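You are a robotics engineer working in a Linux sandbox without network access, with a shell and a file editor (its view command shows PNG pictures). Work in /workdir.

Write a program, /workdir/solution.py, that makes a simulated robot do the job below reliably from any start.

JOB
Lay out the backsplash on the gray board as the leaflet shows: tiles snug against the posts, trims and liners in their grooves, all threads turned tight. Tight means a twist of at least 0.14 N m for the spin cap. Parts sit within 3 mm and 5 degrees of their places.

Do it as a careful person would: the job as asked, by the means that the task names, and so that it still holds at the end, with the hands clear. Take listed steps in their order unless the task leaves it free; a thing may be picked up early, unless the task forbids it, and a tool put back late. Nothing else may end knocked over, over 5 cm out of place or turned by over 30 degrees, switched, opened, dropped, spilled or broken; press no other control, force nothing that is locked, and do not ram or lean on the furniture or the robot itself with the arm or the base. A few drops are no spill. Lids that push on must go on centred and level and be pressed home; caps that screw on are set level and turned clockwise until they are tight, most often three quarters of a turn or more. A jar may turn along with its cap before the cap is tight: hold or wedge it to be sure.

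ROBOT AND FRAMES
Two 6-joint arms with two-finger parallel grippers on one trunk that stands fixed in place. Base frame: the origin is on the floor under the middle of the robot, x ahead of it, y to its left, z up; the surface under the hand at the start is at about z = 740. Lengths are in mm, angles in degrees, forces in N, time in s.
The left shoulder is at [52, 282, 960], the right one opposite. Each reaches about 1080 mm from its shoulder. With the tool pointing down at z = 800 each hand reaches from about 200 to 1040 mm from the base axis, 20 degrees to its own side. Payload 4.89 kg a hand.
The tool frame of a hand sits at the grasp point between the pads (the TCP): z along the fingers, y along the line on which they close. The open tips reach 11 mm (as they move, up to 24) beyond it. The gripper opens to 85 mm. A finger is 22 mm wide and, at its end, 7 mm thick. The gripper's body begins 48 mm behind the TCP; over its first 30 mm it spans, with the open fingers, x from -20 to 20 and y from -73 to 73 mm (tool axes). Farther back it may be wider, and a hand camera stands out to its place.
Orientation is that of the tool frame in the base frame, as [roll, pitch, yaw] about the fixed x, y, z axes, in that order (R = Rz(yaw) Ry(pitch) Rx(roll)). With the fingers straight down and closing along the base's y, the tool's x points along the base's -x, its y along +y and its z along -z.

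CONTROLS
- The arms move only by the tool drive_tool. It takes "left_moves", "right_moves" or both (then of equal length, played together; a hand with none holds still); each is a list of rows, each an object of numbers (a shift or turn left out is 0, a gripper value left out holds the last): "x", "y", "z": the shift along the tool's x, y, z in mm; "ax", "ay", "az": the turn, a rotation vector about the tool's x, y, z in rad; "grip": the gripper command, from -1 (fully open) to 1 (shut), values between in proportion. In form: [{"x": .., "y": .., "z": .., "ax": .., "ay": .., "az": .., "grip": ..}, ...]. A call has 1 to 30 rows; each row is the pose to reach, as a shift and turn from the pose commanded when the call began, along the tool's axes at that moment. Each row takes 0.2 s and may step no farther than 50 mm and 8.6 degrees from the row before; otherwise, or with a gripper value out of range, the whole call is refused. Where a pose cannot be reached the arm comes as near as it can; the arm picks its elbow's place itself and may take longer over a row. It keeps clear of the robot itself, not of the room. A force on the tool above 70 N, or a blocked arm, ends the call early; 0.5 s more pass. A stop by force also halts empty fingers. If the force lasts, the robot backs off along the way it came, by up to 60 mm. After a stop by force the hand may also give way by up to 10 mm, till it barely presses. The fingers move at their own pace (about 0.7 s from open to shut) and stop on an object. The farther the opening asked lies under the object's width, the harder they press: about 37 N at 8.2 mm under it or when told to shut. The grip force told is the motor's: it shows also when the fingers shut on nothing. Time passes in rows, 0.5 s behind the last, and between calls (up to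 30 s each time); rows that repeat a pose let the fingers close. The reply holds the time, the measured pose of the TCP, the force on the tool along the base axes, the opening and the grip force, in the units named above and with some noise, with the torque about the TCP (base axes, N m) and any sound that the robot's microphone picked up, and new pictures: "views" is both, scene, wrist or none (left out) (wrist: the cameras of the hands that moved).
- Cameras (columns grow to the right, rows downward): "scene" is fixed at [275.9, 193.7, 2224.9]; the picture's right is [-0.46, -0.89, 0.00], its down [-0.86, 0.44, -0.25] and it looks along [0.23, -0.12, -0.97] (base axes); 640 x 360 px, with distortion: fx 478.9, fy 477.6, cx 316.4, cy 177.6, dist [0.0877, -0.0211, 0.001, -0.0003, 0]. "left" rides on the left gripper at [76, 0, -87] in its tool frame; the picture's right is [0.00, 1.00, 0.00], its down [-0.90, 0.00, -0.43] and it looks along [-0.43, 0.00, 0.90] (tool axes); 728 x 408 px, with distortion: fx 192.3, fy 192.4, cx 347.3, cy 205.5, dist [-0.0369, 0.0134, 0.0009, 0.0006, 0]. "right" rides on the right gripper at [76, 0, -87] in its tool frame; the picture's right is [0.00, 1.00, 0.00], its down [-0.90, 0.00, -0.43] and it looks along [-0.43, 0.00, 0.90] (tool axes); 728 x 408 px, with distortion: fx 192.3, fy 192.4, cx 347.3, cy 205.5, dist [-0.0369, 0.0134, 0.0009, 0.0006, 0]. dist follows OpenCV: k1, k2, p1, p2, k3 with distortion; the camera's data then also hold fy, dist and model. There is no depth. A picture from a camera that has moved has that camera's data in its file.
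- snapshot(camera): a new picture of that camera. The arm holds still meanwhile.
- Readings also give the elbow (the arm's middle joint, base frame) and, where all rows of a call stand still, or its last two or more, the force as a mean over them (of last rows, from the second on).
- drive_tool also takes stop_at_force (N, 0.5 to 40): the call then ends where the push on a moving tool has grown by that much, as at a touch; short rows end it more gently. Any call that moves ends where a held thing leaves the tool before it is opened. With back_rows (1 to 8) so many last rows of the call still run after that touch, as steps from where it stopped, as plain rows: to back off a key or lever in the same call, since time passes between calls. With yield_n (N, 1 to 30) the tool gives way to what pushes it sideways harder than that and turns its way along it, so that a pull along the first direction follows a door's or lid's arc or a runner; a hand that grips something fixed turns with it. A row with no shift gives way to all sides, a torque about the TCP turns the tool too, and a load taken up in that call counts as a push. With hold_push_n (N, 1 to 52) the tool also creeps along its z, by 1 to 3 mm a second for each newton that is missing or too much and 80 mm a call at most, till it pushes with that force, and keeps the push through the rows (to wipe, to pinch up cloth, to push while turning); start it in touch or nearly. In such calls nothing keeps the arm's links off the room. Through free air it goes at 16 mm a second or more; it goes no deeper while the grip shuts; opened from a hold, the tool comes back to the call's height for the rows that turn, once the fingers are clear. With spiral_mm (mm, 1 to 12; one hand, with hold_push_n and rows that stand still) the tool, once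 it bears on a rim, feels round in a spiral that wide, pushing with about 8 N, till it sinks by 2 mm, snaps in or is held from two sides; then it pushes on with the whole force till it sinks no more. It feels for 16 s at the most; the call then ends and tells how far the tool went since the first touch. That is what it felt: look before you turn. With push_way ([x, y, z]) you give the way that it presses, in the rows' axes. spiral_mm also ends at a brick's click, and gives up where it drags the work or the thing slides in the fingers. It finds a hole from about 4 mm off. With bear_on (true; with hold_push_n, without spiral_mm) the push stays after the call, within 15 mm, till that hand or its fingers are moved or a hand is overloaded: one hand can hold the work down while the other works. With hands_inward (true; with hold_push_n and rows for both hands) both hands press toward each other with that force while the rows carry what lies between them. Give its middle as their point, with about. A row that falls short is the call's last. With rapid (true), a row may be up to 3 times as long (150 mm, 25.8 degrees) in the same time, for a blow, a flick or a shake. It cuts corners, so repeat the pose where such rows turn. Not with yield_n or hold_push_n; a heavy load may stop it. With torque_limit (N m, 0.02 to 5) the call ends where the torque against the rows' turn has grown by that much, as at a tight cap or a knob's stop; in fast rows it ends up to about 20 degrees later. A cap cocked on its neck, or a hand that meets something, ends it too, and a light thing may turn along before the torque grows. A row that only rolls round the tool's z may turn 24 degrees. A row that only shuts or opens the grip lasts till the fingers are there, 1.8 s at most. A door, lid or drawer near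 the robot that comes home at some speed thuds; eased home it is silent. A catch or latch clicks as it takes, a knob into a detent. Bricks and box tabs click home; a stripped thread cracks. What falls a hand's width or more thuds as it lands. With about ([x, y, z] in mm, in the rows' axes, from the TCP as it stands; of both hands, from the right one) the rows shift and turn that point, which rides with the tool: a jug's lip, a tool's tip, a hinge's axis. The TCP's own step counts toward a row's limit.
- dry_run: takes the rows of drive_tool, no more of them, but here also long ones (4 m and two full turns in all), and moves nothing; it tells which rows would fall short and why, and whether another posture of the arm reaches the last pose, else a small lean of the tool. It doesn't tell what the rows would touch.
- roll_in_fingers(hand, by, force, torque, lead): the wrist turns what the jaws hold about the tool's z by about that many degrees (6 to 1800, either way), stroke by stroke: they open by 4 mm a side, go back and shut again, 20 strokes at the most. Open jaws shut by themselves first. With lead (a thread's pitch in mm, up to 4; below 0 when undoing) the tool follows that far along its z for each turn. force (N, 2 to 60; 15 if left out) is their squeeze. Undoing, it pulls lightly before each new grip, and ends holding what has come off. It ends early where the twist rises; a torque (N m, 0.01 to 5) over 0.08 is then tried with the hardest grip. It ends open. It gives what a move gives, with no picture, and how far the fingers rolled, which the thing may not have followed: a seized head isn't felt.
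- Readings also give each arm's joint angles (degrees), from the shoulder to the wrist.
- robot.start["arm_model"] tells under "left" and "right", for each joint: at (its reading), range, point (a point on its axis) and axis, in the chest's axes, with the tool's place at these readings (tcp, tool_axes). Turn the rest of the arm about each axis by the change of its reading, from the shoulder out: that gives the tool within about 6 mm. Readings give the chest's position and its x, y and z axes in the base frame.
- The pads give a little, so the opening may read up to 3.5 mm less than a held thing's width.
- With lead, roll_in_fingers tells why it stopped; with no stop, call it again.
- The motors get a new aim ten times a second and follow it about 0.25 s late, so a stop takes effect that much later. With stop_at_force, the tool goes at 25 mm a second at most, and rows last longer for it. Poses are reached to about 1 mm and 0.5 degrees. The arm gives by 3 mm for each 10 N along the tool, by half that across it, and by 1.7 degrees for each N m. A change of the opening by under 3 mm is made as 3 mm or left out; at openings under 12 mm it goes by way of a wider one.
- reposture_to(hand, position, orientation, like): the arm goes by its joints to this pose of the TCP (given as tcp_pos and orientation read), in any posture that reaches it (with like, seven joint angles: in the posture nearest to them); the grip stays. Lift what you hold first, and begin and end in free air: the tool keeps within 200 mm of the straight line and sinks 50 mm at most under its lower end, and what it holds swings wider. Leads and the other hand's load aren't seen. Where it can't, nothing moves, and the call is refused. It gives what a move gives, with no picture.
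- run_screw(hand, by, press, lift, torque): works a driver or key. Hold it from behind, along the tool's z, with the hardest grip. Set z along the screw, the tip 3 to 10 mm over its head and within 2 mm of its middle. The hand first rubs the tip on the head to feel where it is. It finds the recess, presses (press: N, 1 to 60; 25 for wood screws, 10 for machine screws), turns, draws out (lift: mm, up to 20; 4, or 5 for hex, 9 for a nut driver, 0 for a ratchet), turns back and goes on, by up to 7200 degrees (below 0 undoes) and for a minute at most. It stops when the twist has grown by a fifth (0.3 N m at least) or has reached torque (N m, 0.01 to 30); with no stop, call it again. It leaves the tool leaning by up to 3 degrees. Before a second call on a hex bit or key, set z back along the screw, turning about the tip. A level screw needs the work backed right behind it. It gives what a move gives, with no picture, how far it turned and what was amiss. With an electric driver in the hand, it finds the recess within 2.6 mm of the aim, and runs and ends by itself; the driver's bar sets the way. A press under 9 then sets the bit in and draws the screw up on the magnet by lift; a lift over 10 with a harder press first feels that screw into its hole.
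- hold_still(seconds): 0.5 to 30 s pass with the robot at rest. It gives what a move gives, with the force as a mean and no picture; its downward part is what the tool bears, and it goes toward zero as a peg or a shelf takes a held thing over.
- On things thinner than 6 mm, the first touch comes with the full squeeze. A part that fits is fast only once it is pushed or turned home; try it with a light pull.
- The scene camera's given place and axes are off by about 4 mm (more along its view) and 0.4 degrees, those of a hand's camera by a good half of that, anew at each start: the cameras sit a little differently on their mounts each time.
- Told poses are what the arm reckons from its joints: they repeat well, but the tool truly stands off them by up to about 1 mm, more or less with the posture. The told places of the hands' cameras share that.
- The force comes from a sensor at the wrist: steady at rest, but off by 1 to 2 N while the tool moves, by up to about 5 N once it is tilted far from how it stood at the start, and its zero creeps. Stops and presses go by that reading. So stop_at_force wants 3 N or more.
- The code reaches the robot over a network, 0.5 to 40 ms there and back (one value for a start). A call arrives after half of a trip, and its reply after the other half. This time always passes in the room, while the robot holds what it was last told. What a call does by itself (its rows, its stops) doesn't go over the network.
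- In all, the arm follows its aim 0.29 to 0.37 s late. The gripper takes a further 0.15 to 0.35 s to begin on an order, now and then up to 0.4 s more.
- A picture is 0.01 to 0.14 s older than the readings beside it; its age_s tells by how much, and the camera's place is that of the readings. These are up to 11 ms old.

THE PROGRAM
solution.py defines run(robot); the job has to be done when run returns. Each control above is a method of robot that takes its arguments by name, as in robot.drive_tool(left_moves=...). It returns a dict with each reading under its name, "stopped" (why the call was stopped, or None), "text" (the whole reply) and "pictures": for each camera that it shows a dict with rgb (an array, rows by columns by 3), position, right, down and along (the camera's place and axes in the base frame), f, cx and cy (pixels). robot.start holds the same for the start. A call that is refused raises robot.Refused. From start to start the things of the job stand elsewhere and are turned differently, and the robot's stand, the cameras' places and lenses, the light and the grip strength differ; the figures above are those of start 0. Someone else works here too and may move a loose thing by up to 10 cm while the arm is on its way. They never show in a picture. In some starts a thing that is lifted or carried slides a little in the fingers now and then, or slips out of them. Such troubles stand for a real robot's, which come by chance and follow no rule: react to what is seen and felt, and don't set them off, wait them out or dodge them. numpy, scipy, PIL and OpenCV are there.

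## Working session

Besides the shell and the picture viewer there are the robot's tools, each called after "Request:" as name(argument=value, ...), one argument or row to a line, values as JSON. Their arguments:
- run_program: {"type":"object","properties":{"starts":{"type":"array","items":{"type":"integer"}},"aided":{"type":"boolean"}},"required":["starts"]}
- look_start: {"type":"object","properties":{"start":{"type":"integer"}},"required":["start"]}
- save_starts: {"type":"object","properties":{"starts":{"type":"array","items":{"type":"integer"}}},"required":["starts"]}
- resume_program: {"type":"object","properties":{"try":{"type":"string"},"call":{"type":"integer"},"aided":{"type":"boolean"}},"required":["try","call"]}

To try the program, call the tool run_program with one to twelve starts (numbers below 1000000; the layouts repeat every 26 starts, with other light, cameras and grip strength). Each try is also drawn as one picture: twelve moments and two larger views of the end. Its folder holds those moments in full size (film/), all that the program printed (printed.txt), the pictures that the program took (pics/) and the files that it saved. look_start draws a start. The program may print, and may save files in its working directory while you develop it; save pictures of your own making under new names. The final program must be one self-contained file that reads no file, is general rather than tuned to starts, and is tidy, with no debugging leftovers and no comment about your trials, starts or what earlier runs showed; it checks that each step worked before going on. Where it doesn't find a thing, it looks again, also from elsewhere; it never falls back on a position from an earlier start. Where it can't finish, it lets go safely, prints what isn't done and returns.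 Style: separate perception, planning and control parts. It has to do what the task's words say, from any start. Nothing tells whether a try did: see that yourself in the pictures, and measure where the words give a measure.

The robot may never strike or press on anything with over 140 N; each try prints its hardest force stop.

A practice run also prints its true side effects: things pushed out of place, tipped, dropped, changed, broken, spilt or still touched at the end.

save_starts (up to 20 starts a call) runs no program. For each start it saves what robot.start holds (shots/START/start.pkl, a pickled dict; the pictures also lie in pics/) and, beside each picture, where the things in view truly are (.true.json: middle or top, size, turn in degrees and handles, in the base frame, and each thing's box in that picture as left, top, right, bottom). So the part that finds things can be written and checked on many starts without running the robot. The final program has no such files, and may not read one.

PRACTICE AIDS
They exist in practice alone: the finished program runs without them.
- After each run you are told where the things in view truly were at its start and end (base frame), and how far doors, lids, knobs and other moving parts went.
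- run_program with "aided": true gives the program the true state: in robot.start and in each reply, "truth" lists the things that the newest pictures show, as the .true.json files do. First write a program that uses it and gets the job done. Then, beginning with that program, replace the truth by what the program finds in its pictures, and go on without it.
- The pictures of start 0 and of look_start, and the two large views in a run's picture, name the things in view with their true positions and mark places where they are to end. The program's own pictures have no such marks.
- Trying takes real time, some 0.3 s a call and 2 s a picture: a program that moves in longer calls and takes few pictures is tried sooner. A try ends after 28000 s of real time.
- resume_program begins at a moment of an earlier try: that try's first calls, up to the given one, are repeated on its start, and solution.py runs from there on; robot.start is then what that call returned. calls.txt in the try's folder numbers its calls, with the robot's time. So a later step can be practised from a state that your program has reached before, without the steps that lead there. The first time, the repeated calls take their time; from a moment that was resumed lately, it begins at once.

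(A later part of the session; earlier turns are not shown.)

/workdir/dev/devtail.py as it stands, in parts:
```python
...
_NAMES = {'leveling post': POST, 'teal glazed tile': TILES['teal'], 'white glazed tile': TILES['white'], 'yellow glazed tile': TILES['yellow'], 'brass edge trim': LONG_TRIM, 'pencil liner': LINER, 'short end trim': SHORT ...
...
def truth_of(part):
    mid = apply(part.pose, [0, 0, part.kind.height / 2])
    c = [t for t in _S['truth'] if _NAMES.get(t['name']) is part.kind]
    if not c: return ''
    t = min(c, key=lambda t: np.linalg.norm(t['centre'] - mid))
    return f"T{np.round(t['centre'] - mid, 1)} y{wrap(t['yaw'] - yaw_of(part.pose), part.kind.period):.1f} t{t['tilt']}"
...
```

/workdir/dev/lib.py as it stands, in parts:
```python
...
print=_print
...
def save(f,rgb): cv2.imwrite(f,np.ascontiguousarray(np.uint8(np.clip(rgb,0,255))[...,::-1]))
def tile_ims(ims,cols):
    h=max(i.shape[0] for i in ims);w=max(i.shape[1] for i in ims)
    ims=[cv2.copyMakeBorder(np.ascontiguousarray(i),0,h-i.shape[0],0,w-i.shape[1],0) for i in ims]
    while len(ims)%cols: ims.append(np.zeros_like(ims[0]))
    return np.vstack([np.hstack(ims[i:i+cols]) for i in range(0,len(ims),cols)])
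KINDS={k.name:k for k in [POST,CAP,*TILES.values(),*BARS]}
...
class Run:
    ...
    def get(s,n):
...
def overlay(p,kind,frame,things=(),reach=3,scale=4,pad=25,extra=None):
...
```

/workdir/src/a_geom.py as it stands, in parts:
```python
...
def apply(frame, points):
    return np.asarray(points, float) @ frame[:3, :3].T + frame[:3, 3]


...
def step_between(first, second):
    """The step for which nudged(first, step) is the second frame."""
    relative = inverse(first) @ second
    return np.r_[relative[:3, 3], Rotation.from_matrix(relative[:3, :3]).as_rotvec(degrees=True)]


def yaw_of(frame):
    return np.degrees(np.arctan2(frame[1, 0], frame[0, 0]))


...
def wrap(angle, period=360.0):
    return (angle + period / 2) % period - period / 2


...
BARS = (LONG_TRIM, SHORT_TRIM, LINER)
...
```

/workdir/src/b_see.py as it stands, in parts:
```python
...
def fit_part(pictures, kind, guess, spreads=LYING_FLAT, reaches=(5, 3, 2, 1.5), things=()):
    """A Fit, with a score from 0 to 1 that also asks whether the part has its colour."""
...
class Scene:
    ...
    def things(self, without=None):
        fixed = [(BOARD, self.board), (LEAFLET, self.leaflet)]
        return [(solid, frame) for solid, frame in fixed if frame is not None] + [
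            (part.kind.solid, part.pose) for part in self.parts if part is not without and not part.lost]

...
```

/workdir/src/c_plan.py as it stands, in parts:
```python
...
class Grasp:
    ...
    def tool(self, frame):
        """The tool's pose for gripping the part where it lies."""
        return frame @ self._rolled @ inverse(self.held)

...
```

Request:
run_program(
  starts=[0,2,3,4,5,6],
  aided=true,
)

```text
start 0: the program ran to its end; ended at 1269 s after 751 calls; force stops 0; side effects: none; picture: runs/016_start0/film.png
truly, at the start (base frame, mm): leveling post middle [655.0, 512.0, 758.0], turned -70.0 degrees; leveling post middle [734.0, 496.0, 758.0], turned 127.0 degrees; leveling post middle [819.0, 488.0, 758.0], turned -54.0 degrees; teal glazed tile middle [672.0, 360.0, 746.0], turned -90.0 degrees; white glazed tile middle [748.0, -267.0, 746.0], turned 88.0 degrees; white glazed tile middle [496.0, 253.0, 746.0], turned 21.0 degrees; yellow glazed tile middle [676.0, -253.0, 746.0], turned -85.0 degrees; white glazed tile middle [842.0, 346.0, 746.0], turned 64.0 degrees; yellow glazed tile middle [614.0, -415.0, 746.0], turned 134.0 degrees; teal glazed tile middle [749.0, 355.0, 746.0], turned -82.0 degrees; teal glazed tile middle [891.0, -295.0, 746.0], turned -82.0 degrees; brass edge trim middle [822.0, 14.0, 752.0], turned -85.0 degrees; pencil liner middle [911.0, 141.0, 752.0], turned -99.0 degrees; short end trim middle [930.0, 453.0, 752.0], turned -168.0 degrees; pencil liner middle [901.0, -96.0, 752.0], turned -100.0 degrees; short end trim middle [1031.0, -158.0, 752.0], turned 11.0 degrees
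truly, at the end (base frame, mm): teal glazed tile middle [653.0, 195.0, 758.0], turned 91.0 degrees; white glazed tile middle [653.0, -11.0, 758.0], turned 90.0 degrees; white glazed tile middle [652.0, 92.0, 758.0], turned -89.0 degrees; yellow glazed tile middle [652.0, -115.0, 758.0], turned 90.0 degrees; white glazed tile middle [707.0, 195.0, 758.0], turned -90.0 degrees; yellow glazed tile middle [707.0, 92.0, 758.0], turned -90.0 degrees; teal glazed tile middle [706.0, -115.0, 758.0], turned -91.0 degrees; teal glazed tile middle [707.0, -11.0, 758.0], turned 90.0 degrees; brass edge trim middle [620.0, 41.0, 761.0], turned -90.0 degrees; pencil liner middle [742.0, 142.0, 761.0], turned -90.0 degrees; short end trim middle [680.0, 253.0, 761.0], turned 180.0 degrees; pencil liner middle [742.0, -71.0, 763.0], turned -90.0 degrees; short end trim middle [680.0, -173.0, 761.0], turned 0.0 degrees; spin cap middle [680.0, 40.0, 778.0], turned -1.0 degrees; spin cap middle [680.0, -63.0, 778.0], turned -1.0 degrees; spin cap middle [680.0, 143.0, 778.0], turned -1.0 degrees
[719] right liner: the liner slipped out of the fingers
[751] Done.

start 2: the program ran to its end; ended at 1312 s after 817 calls; force stops 0; side effects: none; picture: runs/016_start2/film.png
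truly, at the start (base frame, mm): leveling post middle [651.0, 522.0, 758.0], turned 120.0 degrees; leveling post middle [798.0, 572.0, 758.0], turned 93.0 degrees; leveling post middle [898.0, 459.0, 758.0], turned -28.0 degrees; teal glazed tile middle [714.0, 401.0, 746.0], turned -85.0 degrees; white glazed tile middle [803.0, -281.0, 746.0], turned -101.0 degrees; white glazed tile middle [470.0, 306.0, 746.0], turned 73.0 degrees; yellow glazed tile middle [723.0, -246.0, 746.0], turned -94.0 degrees; white glazed tile middle [894.0, 359.0, 746.0], turned -109.0 degrees; yellow glazed tile middle [586.0, -228.0, 746.0], turned -82.0 degrees; teal glazed tile middle [791.0, 373.0, 746.0], turned -93.0 degrees; teal glazed tile middle [942.0, -266.0, 746.0], turned -84.0 degrees; brass edge trim middle [849.0, 26.0, 752.0], turned -88.0 degrees; pencil liner middle [900.0, 176.0, 752.0], turned -85.0 degrees; short end trim middle [967.0, 345.0, 752.0], turned -90.0 degrees; pencil liner middle [919.0, -80.0, 752.0], turned -87.0 degrees; short end trim middle [1024.0, -398.0, 752.0], turned -92.0 degrees
truly, at the end (base frame, mm): teal glazed tile middle [757.0, -115.0, 758.0], turned 89.0 degrees; white glazed tile middle [703.0, -11.0, 758.0], turned -90.0 degrees; white glazed tile middle [703.0, 92.0, 758.0], turned -90.0 degrees; yellow glazed tile middle [702.0, -115.0, 758.0], turned -90.0 degrees; white glazed tile middle [757.0, 195.0, 758.0], turned 90.0 degrees; yellow glazed tile middle [757.0, 92.0, 758.0], turned 90.0 degrees; teal glazed tile middle [703.0, 194.0, 758.0], turned 90.0 degrees; teal glazed tile middle [757.0, -11.0, 758.0], turned 90.0 degrees; brass edge trim middle [671.0, 48.0, 763.0], turned -90.0 degrees; pencil liner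 middle [791.0, 142.0, 761.0], turned -90.0 degrees; short end trim middle [730.0, 253.0, 761.0], turned 180.0 degrees; pencil liner middle [792.0, -62.0, 761.0], turned -90.0 degrees; short end trim middle [730.0, -173.0, 761.0], turned 0.0 degrees; spin cap middle [730.0, 143.0, 778.0], turned 7.0 degrees; spin cap middle [730.0, -63.0, 778.0], turned -175.0 degrees; spin cap middle [730.0, 40.0, 778.0], turned 178.0 degrees
[363] back tile 4 (teal): no free way for the left hand
[637] left short trim: the left short trim does not go in
[817] Done.

start 3: the program ran to its end; ended at 578 s after 384 calls; force stops 0; side effects: none; picture: runs/016_start3/film.png
truly, at the start (base frame, mm): leveling post middle [586.0, 511.0, 758.0], turned 156.0 degrees; leveling post middle [775.0, 455.0, 758.0], turned -108.0 degrees; leveling post middle [694.0, 482.0, 758.0], turned 166.0 degrees; teal glazed tile middle [616.0, 359.0, 746.0], turned -67.0 degrees; white glazed tile middle [675.0, -314.0, 746.0], turned -75.0 degrees; white glazed tile middle [385.0, 305.0, 746.0], turned 123.0 degrees; yellow glazed tile middle [543.0, -241.0, 746.0], turned -164.0 degrees; white glazed tile middle [783.0, 344.0, 746.0], turned 97.0 degrees; yellow glazed tile middle [413.0, -338.0, 746.0], turned -39.0 degrees; teal glazed tile middle [702.0, 368.0, 746.0], turned -90.0 degrees; teal glazed tile middle [771.0, -272.0, 746.0], turned -96.0 degrees; brass edge trim middle [771.0, 32.0, 752.0], turned -94.0 degrees; pencil liner middle [849.0, 160.0, 752.0], turned -96.0 degrees; short end trim middle [897.0, 386.0, 752.0], turned -41.0 degrees; pencil liner middle [841.0, -63.0, 752.0], turned -86.0 degrees; short end trim middle [880.0, -315.0, 752.0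], turned -71.0 degrees
truly, at the end (base frame, mm): leveling post middle [630.0, -63.0, 767.0], turned 90.0 degrees; leveling post middle [631.0, 143.0, 767.0], turned -90.0 degrees; leveling post middle [630.0, 40.0, 767.0], turned -180.0 degrees; teal glazed tile middle [604.0, 194.0, 758.0], turned -90.0 degrees; white glazed tile middle [604.0, -12.0, 758.0], turned 90.0 degrees; white glazed tile middle [604.0, 92.0, 758.0], turned 90.0 degrees; yellow glazed tile middle [594.0, -112.0, 758.0], turned -90.0 degrees; white glazed tile middle [783.0, 344.0, 746.0], turned 97.0 degrees; yellow glazed tile middle [459.0, -120.0, 746.0], turned 89.0 degrees; teal glazed tile middle [702.0, 368.0, 746.0], turned -90.0 degrees; teal glazed tile middle [771.0, -272.0, 746.0], turned -96.0 degrees; brass edge trim middle [771.0, 32.0, 752.0], turned -94.0 degrees; pencil liner middle [849.0, 160.0, 752.0], turned -96.0 degrees; short end trim middle [897.0, 386.0, 752.0], turned -41.0 degrees; pencil liner middle [841.0, -63.0, 752.0], turned -86.0 degrees; short end trim middle [880.0, -315.0, 752.0], turned -71.0 degrees
[207] front tile 3 (white): something is in the way of the front tile 3 (white)
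[261] front tile 4 (yellow): the yellow tile slipped out of the fingers
[280] front tile 4 (yellow): something is in the way of the front tile 4 (yellow)
[302] front tile 4 (yellow): something is in the way of the front tile 4 (yellow)
[327] front tile 4 (yellow): something is in the way of the front tile 4 (yellow)
[350] front tile 4 (yellow): something is in the way of the front tile 4 (yellow)
[372] front tile 4 (yellow): something is in the way of the front tile 4 (yellow)
[384] Not done: front tile 4 (yellow), back tile 1 (white), back tile 2 (yellow), back tile 3 (teal), back tile 4 (teal), left spin cap, middle spin cap, right spin cap, left short trim, right short trim, long trim, left liner, right liner

start 4: the program ran to its end; ended at 891 s after 556 calls; force stops 0; side effects: none; picture: runs/016_start4/film.png
truly, at the start (base frame, mm): leveling post middle [539.0, 524.0, 758.0], turned -174.0 degrees; leveling post middle [660.0, 538.0, 758.0], turned 149.0 degrees; leveling post middle [948.0, 505.0, 758.0], turned 46.0 degrees; teal glazed tile middle [633.0, 385.0, 746.0], turned -89.0 degrees; white glazed tile middle [693.0, -294.0, 746.0], turned -85.0 degrees; white glazed tile middle [505.0, 418.0, 746.0], turned 146.0 degrees; yellow glazed tile middle [600.0, -276.0, 746.0], turned -75.0 degrees; white glazed tile middle [812.0, 370.0, 746.0], turned -123.0 degrees; yellow glazed tile middle [465.0, -175.0, 746.0], turned -143.0 degrees; teal glazed tile middle [704.0, 393.0, 746.0], turned -95.0 degrees; teal glazed tile middle [792.0, -277.0, 746.0], turned -177.0 degrees; brass edge trim middle [782.0, 11.0, 752.0], turned -87.0 degrees; pencil liner middle [843.0, 160.0, 752.0], turned -100.0 degrees; short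 end trim middle [841.0, 478.0, 752.0], turned 2.0 degrees; pencil liner middle [868.0, -58.0, 752.0], turned -94.0 degrees; short end trim middle [847.0, -435.0, 752.0], turned 108.0 degrees
truly, at the end (base frame, mm): leveling post middle [630.0, 143.0, 767.0], turned -179.0 degrees; leveling post middle [630.0, 40.0, 767.0], turned 90.0 degrees; leveling post middle [630.0, -62.0, 767.0], turned 0.0 degrees; teal glazed tile middle [602.0, 195.0, 758.0], turned 90.0 degrees; white glazed tile middle [602.0, -11.0, 758.0], turned 90.0 degrees; white glazed tile middle [601.0, 92.0, 758.0], turned 90.0 degrees; yellow glazed tile middle [656.0, 91.0, 758.0], turned 90.0 degrees; white glazed tile middle [656.0, 195.0, 758.0], turned 90.0 degrees; yellow glazed tile middle [602.0, -114.0, 758.0], turned -90.0 degrees; teal glazed tile middle [662.0, -114.0, 758.0], turned 90.0 degrees; teal glazed tile middle [657.0, -11.0, 758.0], turned -90.0 degrees; brass edge trim middle [782.0, 11.0, 752.0], turned -87.0 degrees; pencil liner middle [843.0, 160.0, 752.0], turned -100.0 degrees; short end trim middle [841.0, 478.0, 752.0], turned 2.0 degrees; pencil liner middle [868.0, -58.0, 752.0], turned -94.0 degrees; short end trim middle [847.0, -435.0, 752.0], turned 108.0 degrees
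[338] back tile 4 (teal): the back tile 4 (teal) is not in its place
[383] back tile 4 (teal): no teal tile was found
[425] back tile 4 (teal): no teal tile was found
[467] back tile 4 (teal): no teal tile was found
[509] back tile 4 (teal): no teal tile was found
[551] back tile 4 (teal): no teal tile was found
[556] Not done: back tile 4 (teal), left spin cap, middle spin cap, right spin cap, left short trim, right short trim, long trim, left liner, right liner

start 5: the program ran to its end; ended at 1231 s after 717 calls; force stops 0; side effects: none; picture: runs/016_start5/film.png
truly, at the start (base frame, mm): leveling post middle [638.0, 390.0, 758.0], turned -119.0 degrees; leveling post middle [809.0, 529.0, 758.0], turned 20.0 degrees; leveling post middle [882.0, 506.0, 758.0], turned -69.0 degrees; teal glazed tile middle [727.0, 333.0, 746.0], turned -99.0 degrees; white glazed tile middle [805.0, -253.0, 746.0], turned -79.0 degrees; white glazed tile middle [508.0, 316.0, 746.0], turned 173.0 degrees; yellow glazed tile middle [722.0, -257.0, 746.0], turned -83.0 degrees; white glazed tile middle [882.0, 380.0, 746.0], turned -91.0 degrees; yellow glazed tile middle [563.0, -273.0, 746.0], turned 98.0 degrees; teal glazed tile middle [804.0, 375.0, 746.0], turned -88.0 degrees; teal glazed tile middle [880.0, -309.0, 746.0], turned -90.0 degrees; brass edge trim middle [851.0, 22.0, 752.0], turned -88.0 degrees; pencil liner middle [949.0, 166.0, 752.0], turned 100.0 degrees; short end trim middle [1012.0, 361.0, 752.0], turned 154.0 degrees; pencil liner middle [952.0, -102.0, 752.0], turned -95.0 degrees; short end trim middle [1026.0, -286.0, 752.0], turned -106.0 degrees
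truly, at the end (base frame, mm): teal glazed tile middle [703.0, 196.0, 758.0], turned 90.0 degrees; white glazed tile middle [702.0, -11.0, 758.0], turned 90.0 degrees; white glazed tile middle [703.0, 92.0, 758.0], turned 90.0 degrees; yellow glazed tile middle [702.0, -115.0, 758.0], turned 89.0 degrees; white glazed tile middle [757.0, 194.0, 758.0], turned 90.0 degrees; yellow glazed tile middle [757.0, 92.0, 758.0], turned -90.0 degrees; teal glazed tile middle [757.0, -115.0, 758.0], turned 90.0 degrees; teal glazed tile middle [758.0, -11.0, 758.0], turned 89.0 degrees; brass edge trim middle [670.0, 47.0, 763.0], turned -90.0 degrees; pencil liner middle [792.0, 144.0, 763.0], turned 90.0 degrees; short end trim middle [730.0, 253.0, 761.0], turned 180.0 degrees; pencil liner middle [792.0, -63.0, 761.0], turned -90.0 degrees; short end trim middle [729.0, -174.0, 761.0], turned -180.0 degrees; spin cap middle [730.0, 143.0, 778.0], turned -168.0 degrees; spin cap middle [730.0, 40.0, 778.0], turned 7.0 degrees; spin cap middle [730.0, -63.0, 778.0], turned 8.0 degrees
[717] Done.

start 6: the program ran to its end; ended at 1374 s after 853 calls; force stops 0; side effects: none; picture: runs/016_start6/film.png
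truly, at the start (base frame, mm): leveling post middle [619.0, 499.0, 758.0], turned -143.0 degrees; leveling post middle [792.0, 579.0, 758.0], turned -107.0 degrees; leveling post middle [787.0, 477.0, 758.0], turned -61.0 degrees; teal glazed tile middle [683.0, 382.0, 746.0], turned -97.0 degrees; white glazed tile middle [751.0, -278.0, 746.0], turned -91.0 degrees; white glazed tile middle [503.0, 270.0, 746.0], turned -82.0 degrees; yellow glazed tile middle [633.0, -258.0, 746.0], turned -91.0 degrees; white glazed tile middle [863.0, 358.0, 746.0], turned -87.0 degrees; yellow glazed tile middle [546.0, -274.0, 746.0], turned 73.0 degrees; teal glazed tile middle [765.0, 372.0, 746.0], turned -82.0 degrees; teal glazed tile middle [951.0, -212.0, 746.0], turned 23.0 degrees; brass edge trim middle [799.0, 75.0, 752.0], turned -92.0 degrees; pencil liner middle [903.0, 183.0, 752.0], turned 83.0 degrees; short end trim middle [1012.0, 383.0, 752.0], turned 160.0 degrees; pencil liner middle [927.0, -39.0, 752.0], turned -88.0 degrees; short end trim middle [936.0, -367.0, 752.0], turned 88.0 degrees
truly, at the end (base frame, mm): teal glazed tile middle [653.0, 195.0, 758.0], turned 90.0 degrees; white glazed tile middle [652.0, -11.0, 758.0], turned -90.0 degrees; white glazed tile middle [652.0, 92.0, 758.0], turned -90.0 degrees; yellow glazed tile middle [654.0, -115.0, 758.0], turned -89.0 degrees; white glazed tile middle [706.0, 195.0, 758.0], turned 91.0 degrees; yellow glazed tile middle [707.0, 91.0, 758.0], turned 90.0 degrees; teal glazed tile middle [706.0, -115.0, 758.0], turned -91.0 degrees; teal glazed tile middle [707.0, -11.0, 758.0], turned 90.0 degrees; brass edge trim middle [621.0, 45.0, 763.0], turned -90.0 degrees; pencil liner middle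 [742.0, 142.0, 761.0], turned 90.0 degrees; short end trim middle [680.0, -173.0, 761.0], turned -180.0 degrees; pencil liner middle [741.0, -63.0, 761.0], turned -90.0 degrees; short end trim middle [680.0, 253.0, 761.0], turned 0.0 degrees; spin cap middle [680.0, -63.0, 778.0], turned -174.0 degrees; spin cap middle [680.0, 40.0, 778.0], turned -172.0 degrees; spin cap middle [680.0, 143.0, 778.0], turned 163.0 degrees
[331] back tile 4 (teal): the teal tile slipped out of the fingers
[433] left spin cap: the left spin cap does not go onto its post
[716] right short trim: the right short trim does not go in
[853] Done.
```

```bash
cd /workdir; for s in 0 2 5 6; do echo "--- $s"; sed -n '/== long trim/,$p' runs/016_start$s/log.txt | grep -v "align" | sed 's/\] \[[-0-9. ]*\] \[/] T[/' | cut -c1-140; done
```

```text
--- 0
[654 1125] == long trim
[659 1137] confirm 0.9 [ 0.    0.07 -0.05]
[659 1137] take long trim left [820.65  11.26 739.23] 95 gap 34 height 4.0 lean 0 T[1.4 2.7 0.8] y0.2 t0
[672 1155] fit_held 0.53 37
[672 1155] held [ 0.    0.06 -0.02 -0.    0.02 -0.22] T[0.4 2.9 0.8] y0.3 t0
[678 1164] lowered [ 0.46 -0.01  1.05  0.3  -0.12  0.15] T[-0.07  0.08 -0.01]
[682 1169] inspect 0.96 [ 0.34  0.72 -1.31  0.28  0.51 -0.17] T[0.2 2.5 1. ] y0.3 t0
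[682 1169] == left liner
[686 1173] confirm 0.87 [0.3  1.25 0.2 ]
[686 1173] take liner left [910.58 139.09 739.87] 81 gap 38 height 4.0 lean 0 T[0.4 1.9 0.1] y-0.4 t0
[697 1188] fit_held 0.88 66
[697 1188] held [ 0.27  0.33 -0.08 -0.01  0.06 -0.1 ] T[0.4 1.5 0.3] y0.2 t0
[703 1198] lowered [ 0.09 -0.07  0.26 -0.21 -0.26 -0.25] T[-0.24 -0.02 -0.05]
[707 1202] inspect 0.86 [-0.55  1.11 -0.01 -0.24 -1.2   0.14] T[0.7 1.8 0.2] y-0.1 t0
[707 1202] == right liner
[712 1212] confirm 0.94 [ 0.27  0.86 -0.11]
[712 1212] take liner right [900.2  -98.65 739.64] 80 gap 38 height 4.0 lean 0 T[0.8 2.6 0.4] y-0.2 t0
[719 1222] STOP stopped in row 2 (right hand): the held thing left the tool; the commanded pose is now the measured one
[719 1222] !! right liner: the liner slipped out of the fingers
[721 1224] == right liner
[729 1237] confirm 0.93 [0.14 0.61 0.08]
[729 1237] take liner right [907.08 -99.19 739.65] 81 gap 38 height 4.0 lean 0 T[1.9 2.2 0.3] y0.5 t0
[740 1251] fit_held 0.53 41
[740 1251]    slid -9 0.74 55
[740 1251] held [ 8.22 -0.4  -1.34  0.01 -1.01  0.25] T[ 1.2 -5.4  1.6] y-0.3 t0
[744 1258] lowered [ 0.22 -0.56  0.2  -0.02 -0.21 -0.05] T[-0.04  0.06 -0.01]
[748 1262] inspect 0.61 [-1.72  1.14  0.03 -0.08 -0.15  0.14] T[ 0.8 -6.1  2.1] y0.1 t1
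[751 1269] !! Done.
--- 2
[720 1178] == long trim
[725 1190] confirm 1.0 [ 0.   -0.03 -0.09]
[725 1190] take long trim left [849.81  24.74 739.5 ] 92 gap 34 height 14.0 lean 0 T[-0.8  1.3  0.5] y0.1 t0
[736 1204] fit_held 0.56 40
[736 1204]    slid -9 0.88 66
[736 1204] held [-9.23 -0.33 -1.26  0.02  2.61  0.2 ] T[-0.9  9.1  2. ] y-0.5 t0
[743 1213] lowered [-0.77 -0.03  0.74  0.02 -0.01 -0.18] T[-0.26  0.04 -0.08]
[747 1217] inspect 1.0 [-0.73  0.12 -1.04  0.03 -0.14 -0.04] T[-0.4  9.4  2.7] y-0.2 t0
[747 1217] == left liner
[751 1223] confirm 0.91 [-0.06  0.03  0.18]
[751 1223] take liner left [900.66 175.07 739.67] 95 gap 38 height 4.0 lean 0 T[-0.7  0.9  0.3] y-0.1 t0
[762 1236] fit_held 1.0 80
[762 1236] held [ 0.01 -0.41 -0.08  0.02 -0.01  0.26] T[-0.2  0.9  0.9] y-0.2 t0
[768 1245] lowered [-0.55 -0.29  0.54  0.22 -0.19 -0.26] T[-0.02 -0.02  0.02]
[772 1248] inspect 0.79 [-1.09  1.14 -0.13  0.19 -0.52  0.13] T[-1.   0.9  0.5] y-0.2 t0
[772 1248] == right liner
[777 1261] confirm 0.98 [ 1.19  0.73 -0.13]
[777 1261] take liner right [919.61 -79.41 739.52] 93 gap 38 height 5.53 lean 8 T[-0.6 -0.6  0.5] y0.2 t0
[787 1274] aside [880. -90.] -0.27
[790 1277] == right liner
[794 1281] confirm 1.0 [-0.45 -0.19 -0.28]
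[794 1281] take liner right [879.65 -90.93 739.55] 93 gap 38 height 4.0 lean 0 T[-0.6  0.9  0.4] y0.2 t0
[804 1293] fit_held 1.0 75
[804 1293] held [-0.04  0.01 -0.1   0.   -0.08 -0.26] T[-0.9  1.3  0.5] y0.1 t0
[810 1302] lowered [-0.92 -0.39  0.57 -0.   -0.38  0.06] T[ 0.29 -0.01  0.04]
[814 1306] inspect 0.86 [ 1.36  1.02 -0.24 -0.05  0.76  0.16] T[-0.7  0.1  0.5] y0.1 t0
[817 1312] !! Done.
--- 5
[603 1060] == long trim
[608 1073] confirm 1.0 [ 0.   -0.32 -0.09]
[608 1073] take long trim left [851.47  23.37 739.15] 92 gap 34 height 14.0 lean 0 T[-0.5 -1.4  0.8] y0.0 t0
[619 1088] fit_held 0.59 44
[619 1088]    slid -9 0.78 60
[619 1088] held [-9.21 -0.75 -1.33  0.03  2.45  0.24] T[-0.8  7.1  1.8] y-0.5 t0
[626 1098] lowered [-0.52  0.26  0.9   0.03 -0.15 -0.01] T[-0.4   0.07 -0.02]
[630 1103] inspect 0.99 [-0.62  0.04 -1.18 -0.01  0.39 -0.22] T[-1.2  6.7  3.1] y-0.2 t0
[630 1103] == left liner
[634 1108] confirm 0.7 [-1.04  1.19 -0.62]
[634 1108] take liner left [949.58 167.41 739.89] 100 gap 38 height 4.0 lean 0 T[-0.6 -1.4  0.1] y0.1 t0
[644 1123] fit_held 0.58 35
[644 1123]    slid -6 0.66 39
[644 1123] held [-4.07  0.14 -0.51 -0.01  1.56 -0.33] T[ 0.8  3.5 -3.3] y0.1 t5
[649 1130] lowered [ 0.26 -0.28 -1.18  0.19 -0.26  0.08] T[-0.05  0.02 -0.02]
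[652 1136] rubbed 1.0 [-0.25  0.11 -1.3   0.19 -0.06  0.18] T[-0.03  0.1  -0.03]
[655 1141] rubbed 1.6 [-0.24  0.11 -1.4   0.39  0.34  0.18] T[-0.06  0.09 -0.05]
[658 1146] rubbed 2.4 [ 0.26 -0.88 -1.18 -0.1   0.84 -0.12] T[-0.07  0.06 -0.29]
[661 1149] fit_held 0.98 57
[661 1149] held [ 1.41 -0.73 -0.09  0.02  0.1   0.32] T[0.5 0.7 1.8] y-0.2 t0
[665 1156] lowered [ 0.08  0.35 -1.02  0.22  0.24  0.  ] T[0.14 0.04 0.  ]
[668 1161] rubbed 1.0 [-0.62 -0.26 -0.94 -0.08 -0.06 -0.1 ] T[ 0.05  0.09 -0.15]
[672 1165] inspect 0.67 [-0.26  0.95  1.21 -0.08 -0.27  0.05] T[0.6 0.8 1.2] y-0.3 t1
[672 1165] == right liner
[677 1178] confirm 0.96 [ 2.81  0.91 -0.13]
[677 1178] take liner right [953.75 -98.03 739.91] 85 gap 38 height 5.88 lean 6 T[-1.7 -4.   0.1] y-0.2 t0
[687 1192] aside [ 900. -120.] 0.68
[690 1195] == right liner
[694 1199] confirm 0.99 [-0.14 -0.08 -0.08]
[694 1199] take liner right [ 899.27 -122.28  739.51] 85 gap 38 height 4.0 lean 0 T[-0.3 -1.7  0.5] y-0.5 t0
[704 1212] fit_held 0.96 73
[704 1212] held [ 0.03  0.74 -0.09 -0.03 -0.19  0.  ] T[-0.  -0.8  1.2] y-0.3 t1
[710 1221] lowered [ 0.11 -0.03  0.68  0.03 -0.29 -0.12] T[-0.03 -0.15  0.02]
[714 1225] inspect 0.8 [ 0.49  0.81 -0.08 -0.07 -0.56  0.28] T[-0.4 -1.9  0.9] y-0.3 t0
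[717 1231] !! Done.
--- 6
[752 1232] == long trim
[757 1244] confirm 1.0 [ 0.   -0.27  0.09]
[757 1244] take long trim left [798.21  73.46 738.78] 88 gap 34 height 14.0 lean 0 T[0.8 1.5 1.2] y0.1 t0
[768 1259] fit_held 0.64 44
[768 1259]    slid -9 0.78 52
[768 1259]    slid -6 0.82 57
[768 1259] held [-6.14  0.13 -0.92 -0.01  2.04  0.2 ] T[0.7 7.6 2.5] y0.2 t0
[775 1269] lowered [-0.69  0.15  0.69  0.19 -0.14  0.03] T[ 0.1  -0.11  0.01]
[779 1273] inspect 0.99 [-0.77  0.1  -0.97  0.16  0.14 -0.33] T[0.9 6.6 2.8] y0.1 t0
[779 1273] == left liner
[783 1278] confirm 0.82 [-0.12 -0.54  0.07]
[783 1278] take liner left [902.34 182.41 739.6 ] 84 gap 38 height 4.0 lean 0 T[0.7 0.6 0.4] y-0.7 t0
[796 1294] fit_held 0.97 72
[796 1294] held [-0.3   0.26 -0.08 -0.01  0.12 -0.2 ] T[0.7 1.3 0.2] y0.4 t0
[802 1303] lowered [-0.37  0.31  0.18  0.49 -0.02 -0.13] T[-0.08 -0.06 -0.02]
[806 1307] inspect 0.68 [-0.79  0.94  0.22  0.5  -1.21  0.42] T[0.8 0.8 0.3] y-0.1 t0
[806 1307] == right liner
[811 1320] confirm 0.99 [ 2.33  1.06 -0.03]
[811 1320] take liner right [927.22 -38.14 739.66] 92 gap 38 height 5.88 lean 6 T[-0.2 -0.9  0.3] y-0.4 t0
[824 1336] aside [880. -60.] -0.03
[827 1340] == right liner
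[831 1343] confirm 1.0 [ 0.55  0.24 -0.14]
[831 1343] take liner right [880.75 -62.06 739.63] 93 gap 38 height 4.0 lean 0 T[0.3 1.1 0.4] y-0.5 t0
[841 1356] fit_held 0.97 71
[841 1356] held [ 0.5  -0.85 -0.11  0.03 -0.19  0.03] T[0.1 0.4 0.4] y0.1 t0
[846 1364] lowered [ 0.55 -0.39  0.07  0.27  0.11  0.11] T[-0.11  0.17 -0.19]
[850 1368] inspect 0.89 [ 0.01  0.93  0.4  -0.31  0.59 -0.04] T[-0.5  1.1  0.2] y0.2 t0
[853 1374] !! Done.
```

```bash
cd /workdir && cat > dev/t10.py <<'E'
from lib import *
# t10.py run:n ...: in-hand overlays (run like 016_start2)
ims=[];runs={}
for a in sys.argv[1:]:
    r,n=a.split(':');n=int(n)
    if r not in runs: runs={r:Run(r)}
    p,sc=runs[r].get(n)
    q=p.load;th=sc.things(q)
    f=fit_part([p],q.kind,p.tool@p.held,np.array([1,0.5,0.2,0.2,0.3,4 if q.kind.small else 0.3]),things=th);q.pose=f.pose
    print(a,q.kind.name,round(f.support,2),round(f.fill,2),step_between(p.tool@p.held,f.pose),truth_of(q))
    im=overlay(p,q.kind,f.pose,th,scale=4 if q.kind.small else 3,pad=20)[-900:]
    w=im.shape[1];ims.append(im[:,max(0,w//2-130):w//2+130] if q.kind in BARS else im)
save('tmp/a.png',tile_ims(ims,6))
E
python3 dev/t10.py 016_start0:672 016_start0:740 016_start2:736 016_start5:619 016_start5:644 016_start5:661
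```

```text
016_start0:672 long trim 0.53 1.0 [ 0.    0.05 -0.02 -0.    0.01 -0.21] T[0.4 2.9 0.8] y0.3 t0
016_start0:740 liner 0.53 0.99 [ 0.44  0.22 -0.01 -0.01  0.03  0.22] T[1.8 2.1 0.3] y-0.3 t0
016_start2:736 long trim 0.57 1.0 [ 0.   -0.46 -0.04  0.03 -0.02  0.06] T[-1.   0.4  0.7] y-0.3 t0
016_start5:619 long trim 0.57 1.0 [ 0.01 -0.38 -0.03  0.02 -0.05  0.4 ] T[-0.4 -1.6  0.5] y-0.7 t0
016_start5:644 liner 0.61 0.54 [ 0.06  0.05 -0.04 -0.    0.07 -0.28] T[ 0.7 -0.3 -3.8] y0.0 t5
016_start5:661 liner 0.98 0.93 [ 1.42 -0.7  -0.06  0.03  0.06  0.31] T[0.5 0.7 1.8] y-0.2 t0
```

View /workdir/tmp/a.png

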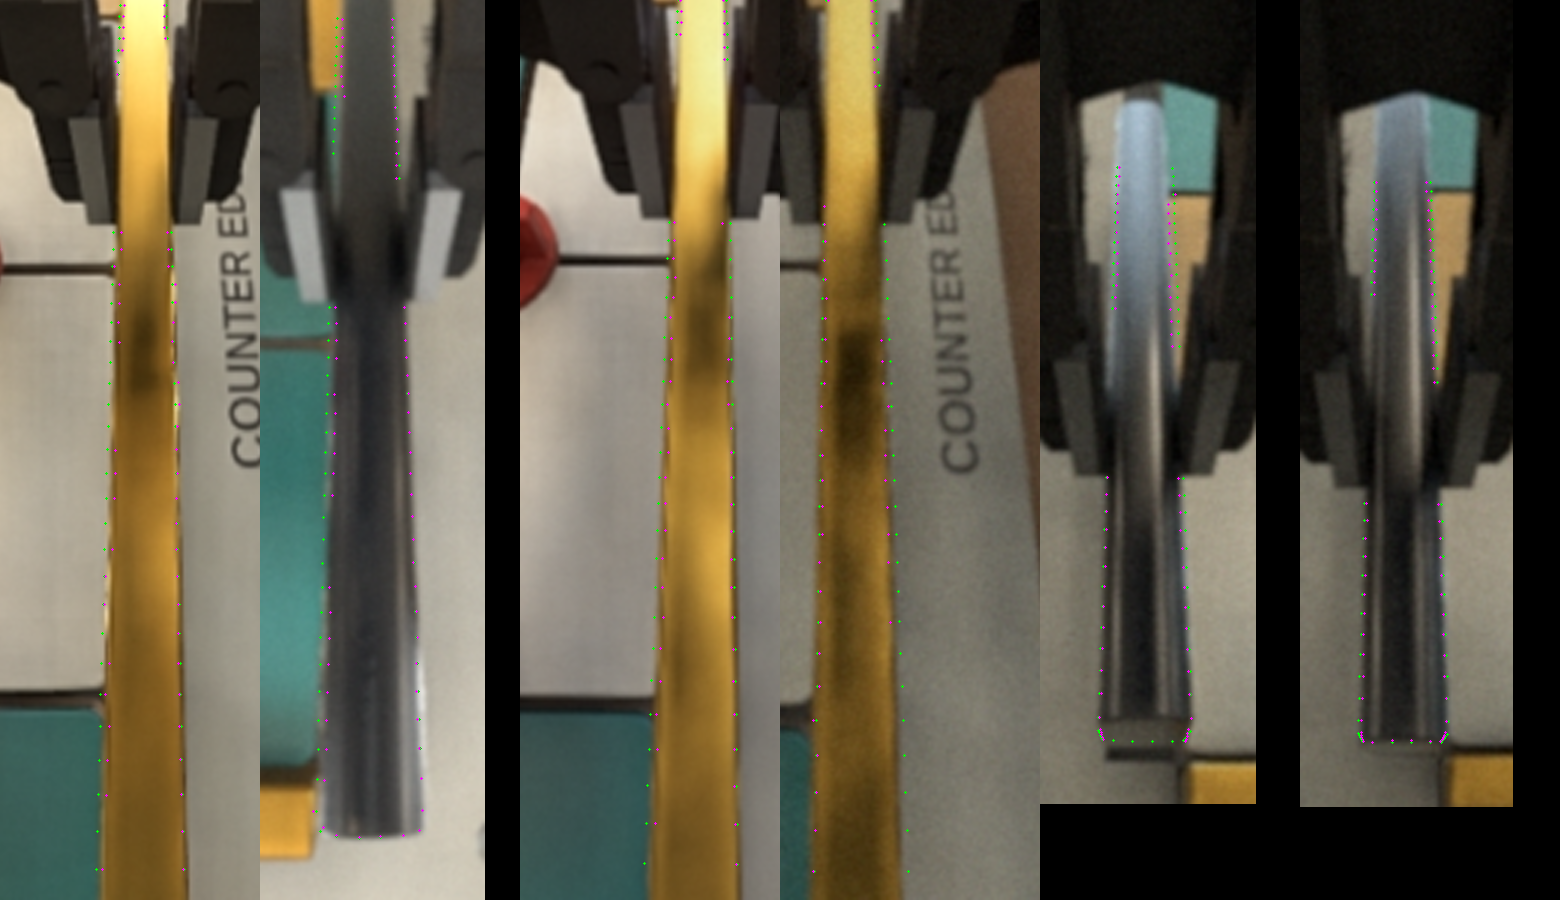

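```bash
cd /workdir && cat > dev/t11.py <<'E'
from lib import *
NM={v:k for k,v in _NAMES.items()}
for r in sys.argv[1:]:
  for d in sorted(glob.glob(f'runs/{r}*')):
    R=Run(d);out=[];cnt=0
    for n,l in R.looks.items():
        if l['held'] is None or not any(x[4] for x in l['parts']): continue
        k=KINDS[[x[0] for x in l['parts'] if x[4]][0]];f=l['tool']@l['held'];mid=apply(f,[0,0,k.height/2])
        c=[t for t in R.rec[n][2].get('truth',[]) if t['name']==NM[k]]
        if not c: continue
        t=min(c,key=lambda t:np.linalg.norm(t['centre']-mid));e=(t['centre']-mid)@l['tool'][:3,:3];cnt+=1
        if np.linalg.norm(e)>2.6 or t['tilt']>1: out.append(f"{n} {k.name} {e.round(1)} t{t['tilt']} y{wrap(t['yaw']-yaw_of(f),k.period):.0f}")
    print(d,cnt,'; '.join(out))
E
python3 dev/t11.py 016; for s in 0 2 3 4 5 6; do grep -h -B7 '!!' runs/016_start$s/log.txt | grep -v "align\|^--\|stroke" | awk -v s=$s '{print s": "$0}' ; done | grep -v "^0:\|^5:" | sed 's/\] \[[-0-9. ]*\] \[/] T[/' | cut -c1-150 | grep -v "^3: \[3\|^4: \[[45]" 
```

```text
2: [348 531] confirm 1.0 [-0.02  0.36  0.12]
2: [348 531] take teal tile left [714.77 399.18 738.98] 95 gap 72 height 3.0 lean 0 T[-0.8  1.8  1. ] y-0.5 t0
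2: [358 547] fit_held 0.99 86
2: [358 547] held [ 1.74  0.13  0.06 -0.04 -0.06  0.27] T[-0.5  2.9  1.1] y-0.3 t1
2: [361 553] lowered [ 0.05  0.54  0.4  -0.46 -0.06  0.05] T[-0.09 -0.09 -0.01]
2: [363 555] !! back tile 4 (teal): no free way for the left hand
2: [621 1047] fit_held 0.85 49
2: [621 1047] held [-0.26 -0.15 -0.06  0.01 -0.12  0.04] T[-3.2  1.2  2.3] y-0.1 t5
2: [627 1055] lowered [-0.07 -0.49 -2.18  0.38 -0.18 -0.05] T[ 0.09 -0.12 -0.03]
2: [630 1060] rubbed 1.0 [-0.11 -0.49 -1.88 -0.02 -0.48 -0.06] T[ 0.06 -0.02 -0.01]
2: [633 1065] rubbed 1.6 [ 0.69 -0.29 -1.79 -0.04 -0.48  0.04] T[ 0.04 -0.06 -0.01]
2: [636 1070] rubbed 2.4 [ 0.43  0.31 -1.32 -0.04 -0.48  0.04] T[ 0.04 -0.13  0.  ]
2: [637 1071] !! left short trim: the left short trim does not go in
2: [794 1281] take liner right [879.65 -90.93 739.55] 93 gap 38 height 4.0 lean 0 T[-0.6  0.9  0.4] y0.2 t0
2: [804 1293] fit_held 1.0 75
2: [804 1293] held [-0.04  0.01 -0.1   0.   -0.08 -0.26] T[-0.9  1.3  0.5] y0.1 t0
2: [810 1302] lowered [-0.92 -0.39  0.57 -0.   -0.38  0.06] T[ 0.29 -0.01  0.04]
2: [814 1306] inspect 0.86 [ 1.36  1.02 -0.24 -0.05  0.76  0.16] T[-0.7  0.1  0.5] y0.1 t0
2: [817 1312] !! Done.
3: [196 305] confirm 1.0 [-0.22 -0.01  0.  ]
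3: [196 305] take white tile right [ 675.1  -313.21  739.38] 105 gap 72 height 3.0 lean 0 T[-0.1 -0.8  0.6] y-0.1 t0
3: [204 318] fit_held 0.32 28
3: [204 318]    slid 3 0.59 51
3: [204 318] held [ 2.31  0.66 -2.04 -0.01 -0.28  0.21] T[-1.3  0.7 -3.3] y-0.2 t1
3: [206 323] lowered [ 0.59 -0.34 -4.07  0.39  0.18 -0.04] T[-0.07 -0.11  0.01]
3: [207 324] !! front tile 3 (white): something is in the way of the front tile 3 (white)
3: [249 388] take yellow tile right [ 543.75 -239.23  739.81] 16 gap 64 height 3.0 lean 0 T[-0.8 -1.8  0.2] y-0.3 t0
3: [258 401] fit_held 0.56 52
3: [258 401]    slid 3 0.68 61
3: [258 401] held [-2.11 -1.32 -1.89  0.07  3.31  0.29] T[-2.4  1.2 -2.6] y-0.4 t0
3: [260 406] lowered [ 0.03 -0.29 -5.11  0.32  0.11 -0.37] T[-0.01 -0.14  0.01]
3: [261 407] STOP stopped in row 3 (right hand): the held thing left the tool; the commanded pose is now the measured one
3: [261 407] !! front tile 4 (yellow): the yellow tile slipped out of the fingers
3: [271 422] confirm 1.0 [0.17 0.04 0.03]
3: [271 422] take yellow tile right [ 413.62 -337.38  739.83] 141 gap 72 height 3.0 lean 0 T[-0.6 -0.6  0.2] y0.2 t0
3: [278 434] fit_held 0.98 82
3: [278 434] held [ 0.13 -0.28 -0.38  0.   -0.18 -0.06] T[-0.9 -0.6  0.9] y0.3 t0
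3: [279 437] lowered [  0.69  -0.35 -11.49   0.     0.08   0.35] T[ 0.06 -0.07  0.  ]
3: [280 438] !! front tile 4 (yellow): something is in the way of the front tile 4 (yellow)
3: [293 453] confirm 1.0 [ 0.3  -0.19  0.11]
3: [293 453] take yellow tile right [ 459.96 -120.65  740.02] -90 gap 72 height 3.0 lean 0 T[-1.  -0.4 -0. ] y0.1 t0
4: [321 545] fit_held 0.98 83
4: [321 545] held [ 1.58  0.59 -0.15 -0.04 -0.31  0.07] T[0.7 1.6 1.5] y-0.0 t0
4: [325 552] lowered [ 0.21 -0.78  0.64  0.24 -0.31 -0.14] T[-0.11  0.11 -0.02]
4: [334 567] pushed [-6.32  0.11 -0.93 -0.3  -0.1   0.13] [0.8 0.2 0.1]
4: [338 571] inspect 0.32 [ 0.45 -1.68 -0.06  0.   -0.03 -0.69] T[5.9 1.3 0.2] y0.1 t0
4: [338 571] !! back tile 4 (teal): the back tile 4 (teal) is not in its place
4: [340 574] == back tile 4 (teal)
4: [383 634] !! back tile 4 (teal): no teal tile was found
4: [385 639] == back tile 4 (teal)
6: [318 495] pushed [-0.02  0.65 -0.07 -0.2   0.1   0.17] [ 1.  -0.8  0.5]
6: [322 499] inspect 0.91 [ 0.24  0.74 -0.18 -0.46 -0.46  0.43] T[0.  0.4 0.1] y0.0 t0
6: [322 499] == back tile 4 (teal)
6: [327 508] confirm 1.0 [ 0.02  0.08 -0.  ]
6: [327 508] take teal tile left [764.43 371.13 739.48] 98 gap 72 height 3.0 lean 0 T[0.6 0.9 0.5] y0.2 t0
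6: [331 514] STOP stopped in row 2 (left hand): the held thing left the tool; the commanded pose is now the measured one
6: [331 514] !! back tile 4 (teal): the teal tile slipped out of the fingers
6: [414 640] fit_held 0.59 12
6: [414 640] held [ 0.11 -0.06 -0.02  0.01 -0.02 -0.  ] 
6: [420 648] lowered [  0.41   0.76 -19.49  -0.02  -0.55   0.21] T[ 0.05  0.07 -0.02]
6: [423 653] rubbed 0.8 [ -0.5    0.06 -19.5    0.39   0.25  -0.39] T[ 0.11 -0.03 -0.03]
6: [427 659] rubbed 1.4 [  0.4   -0.84 -19.59   0.09   0.05  -0.29] T[ 0.08  0.12 -0.01]
6: [431 666] rubbed 2.2 [  0.8    0.26 -19.59  -0.11   0.05  -0.29] T[ 0.05  0.07 -0.03]
6: [432 667] cap at 19.6
6: [433 668] !! left spin cap: the left spin cap does not go onto its post
6: [704 1164] fit_held 0.54 27
6: [704 1164] held [-0.09  0.04  0.   -0.   -0.   -0.04] T[ 1.2 -0.7 -2.6] y0.1 t1
6: [706 1168] lowered [ 0.5  -0.09 -2.97 -0.19  0.04  0.03] T[ 0.01 -0.08  0.02]
6: [709 1173] rubbed 1.0 [-0.4   0.21 -2.87  0.32  0.04 -0.07] T[ 0.09 -0.09 -0.05]
6: [712 1178] rubbed 1.6 [-0.1   0.21 -2.87  0.22  0.04 -0.27] T[ 0.11 -0.18 -0.03]
6: [715 1183] rubbed 2.4 [ 0.   -0.19 -2.77 -0.09 -0.06  0.03] T[ 0.08 -0.13  0.  ]
6: [716 1184] !! right short trim: the right short trim does not go in
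6: [831 1343] take liner right [880.75 -62.06 739.63] 93 gap 38 height 4.0 lean 0 T[0.3 1.1 0.4] y-0.5 t0
6: [841 1356] fit_held 0.97 71
6: [841 1356] held [ 0.5  -0.85 -0.11  0.03 -0.19  0.03] T[0.1 0.4 0.4] y0.1 t0
6: [846 1364] lowered [ 0.55 -0.39  0.07  0.27  0.11  0.11] T[-0.11  0.17 -0.19]
6: [850 1368] inspect 0.89 [ 0.01  0.93  0.4  -0.31  0.59 -0.04] T[-0.5  1.1  0.2] y0.2 t0
6: [853 1374] !! Done.Traceback (most recent call last):
  File "/workdir/dev/t11.py", line 2, in <module>
    NM={v:k for k,v in _NAMES.items()}
                       ^^^^^^
NameError: name '_NAMES' is not defined
```

```bash
cd /workdir && echo "NAMES=_NAMES; S=_S" >> dev/lib.py && sed -i 's/_NAMES/NAMES/' dev/t11.py && python3 dev/t11.py 016; grep -h "take\|== " runs/016_start*/log.txt | grep -c take; grep -h "touch\|calib" runs/016_start*/log.txt | cut -c1-120; grep -h "review\|then" runs/016_start*/log.txt | head -30;  grep -h "pushed" runs/016_start*/log.txt | awk '{gsub(/[\[\]]/," "); if ($4<-1.5||$4>1.5) print}' | cut -c1-100
```

```text
runs/016_start0 17 643 short trim [-1.6  2.4 -0.3] t0 y0; 672 long trim [ 2.9  0.4 -0.8] t0 y0; 740 liner [-2.6 -1.6 -0.2] t0 y-0
runs/016_start2 20 602 short trim [-2.7  1.5 -1. ] t3 y0; 621 short trim [ 3.8  1.  -1.8] t5 y-0
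runs/016_start3 13 204 white tile [1.6 0.6 5.4] t1 y0; 258 yellow tile [0.6 1.1 4.5] t0 y-0
runs/016_start4 11 
runs/016_start5 17 318 teal tile [ 2.3  0.8 -0.8] t0 y0; 644 liner [-0.3  0.7  3.8] t5 y-0; 661 liner [ 2.2  1.2 -1.7] t0 y0
runs/016_start6 19 348 teal tile [1.7 0.7 2.5] t1 y-0; 673 short trim [-0.6 -0.5  3.6] t0 y-0; 689 short trim [-1.  -0.3  3. ] t1 y0; 704 short trim [-1.3 -0.7  2.6] t1 y0
115
[17 23] touch left -0.25 [0.1 0.5 0.7]
[26 36] calibrated left [-0.49 -0.09  0.62  0.03 -0.07  0.17] [679.42  37.95 752.06] -0.17 0.18 1.0
[32 54] touch right -0.29 [-0.5 -0.4  1. ]
[41 67] calibrated right [ 1.12  0.44  3.1   0.1  -0.28 -0.02] [680.13  40.45 752.06] 0.11 0.11 1.0
[17 22] touch left 0.76 [-0.1  0.2  0.6]
[26 34] calibrated left [-1.13 -0.72  6.17  0.08  0.03 -0.36] [730.88  39.28 752.03] -0.03 0.4 0.99
[32 52] touch right -0.47 [-0.2 -0.2  0.3]
[41 64] calibrated right [ 1.52 -1.28  0.32 -0.15 -0.03  0.09] [729.78  40.45 752.03] -0.13 0.16 0.99
[17 23] touch left -0.19 [ 0.2 -0.3  0.4]
[26 36] calibrated left [-1.53 -2.01  0.55  0.11  0.24 -0.07] [630.6   40.7  752.16] 0.02 0.23 1.0
[32 54] touch right -0.59 [-1.2  0.2  0. ]
[41 66] calibrated right [-2.63 -1.36  1.92 -0.18 -0.03  0.01] [629.82  39.77 752.16] -0.08 0.13 1.0
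[17 25] touch left -0.25 [0.  0.3 1.1]
[26 38] calibrated left [ 2.29 -1.54  0.23  0.18  0.   -0.05] [629.97  39.22 751.84] -0.12 0.14 1.0
[32 56] touch right -0.17 [0.  0.6 1.7]
[41 70] calibrated right [-0.29  0.31 -2.82 -0.02  0.11  0.01] [630.29  40.44 751.84] -0.01 0.18 1.0
[17 23] touch left -0.24 [0.7 0.2 0.8]
[26 36] calibrated left [ 2.54 -0.01  7.26 -0.05  0.19 -0.37] [730.46  41.13 751.8 ] 0.22 0.16 1.0
[32 54] touch right 0.57 [-0.1  0.3  0.6]
[41 67] calibrated right [-0.73 -0.43 -0.76 -0.11  0.32 -0.12] [730.24  39.72 751.8 ] -0.02 0.28 1.0
[17 23] touch left -0.04 [ 0.1 -0.2  0.3]
[26 36] calibrated left [ 3.    0.4   0.1  -0.08 -0.03 -0.04] [679.52  39.09 751.9 ] -0.05 0.1 1.0
[32 54] touch right -1.03 [ 0.6 -0.5  0.9]
[41 67] calibrated right [-0.65  1.52  0.08  0.24  0.31 -0.17] [680.32  39.04 751.9 ] -0.04 0.08 1.0
[219 354] review yellow tile [ 611.53 -416.28] 0.39 0.39
[219 354]    then [ 612.61 -414.9 ] 0.39
[157 242] review white tile [471.17 305.21] 0.0 0.0
[157 242]    then [535.93 368.3 ] 0.9
[257 439] review yellow tile [ 599.28 -277.16] 0.0 0.0
[257 439]    then [ 525.35 -272.21] 0.92
[76 131] review post [618.74 497.98] 0.0 0.0
[76 131]    then [652.23 566.04] 0.95
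 334 567  pushed  -6.32  0.11 -0.93 -0.3  -0.1   0.13   0.8 0.2 0.1 
```

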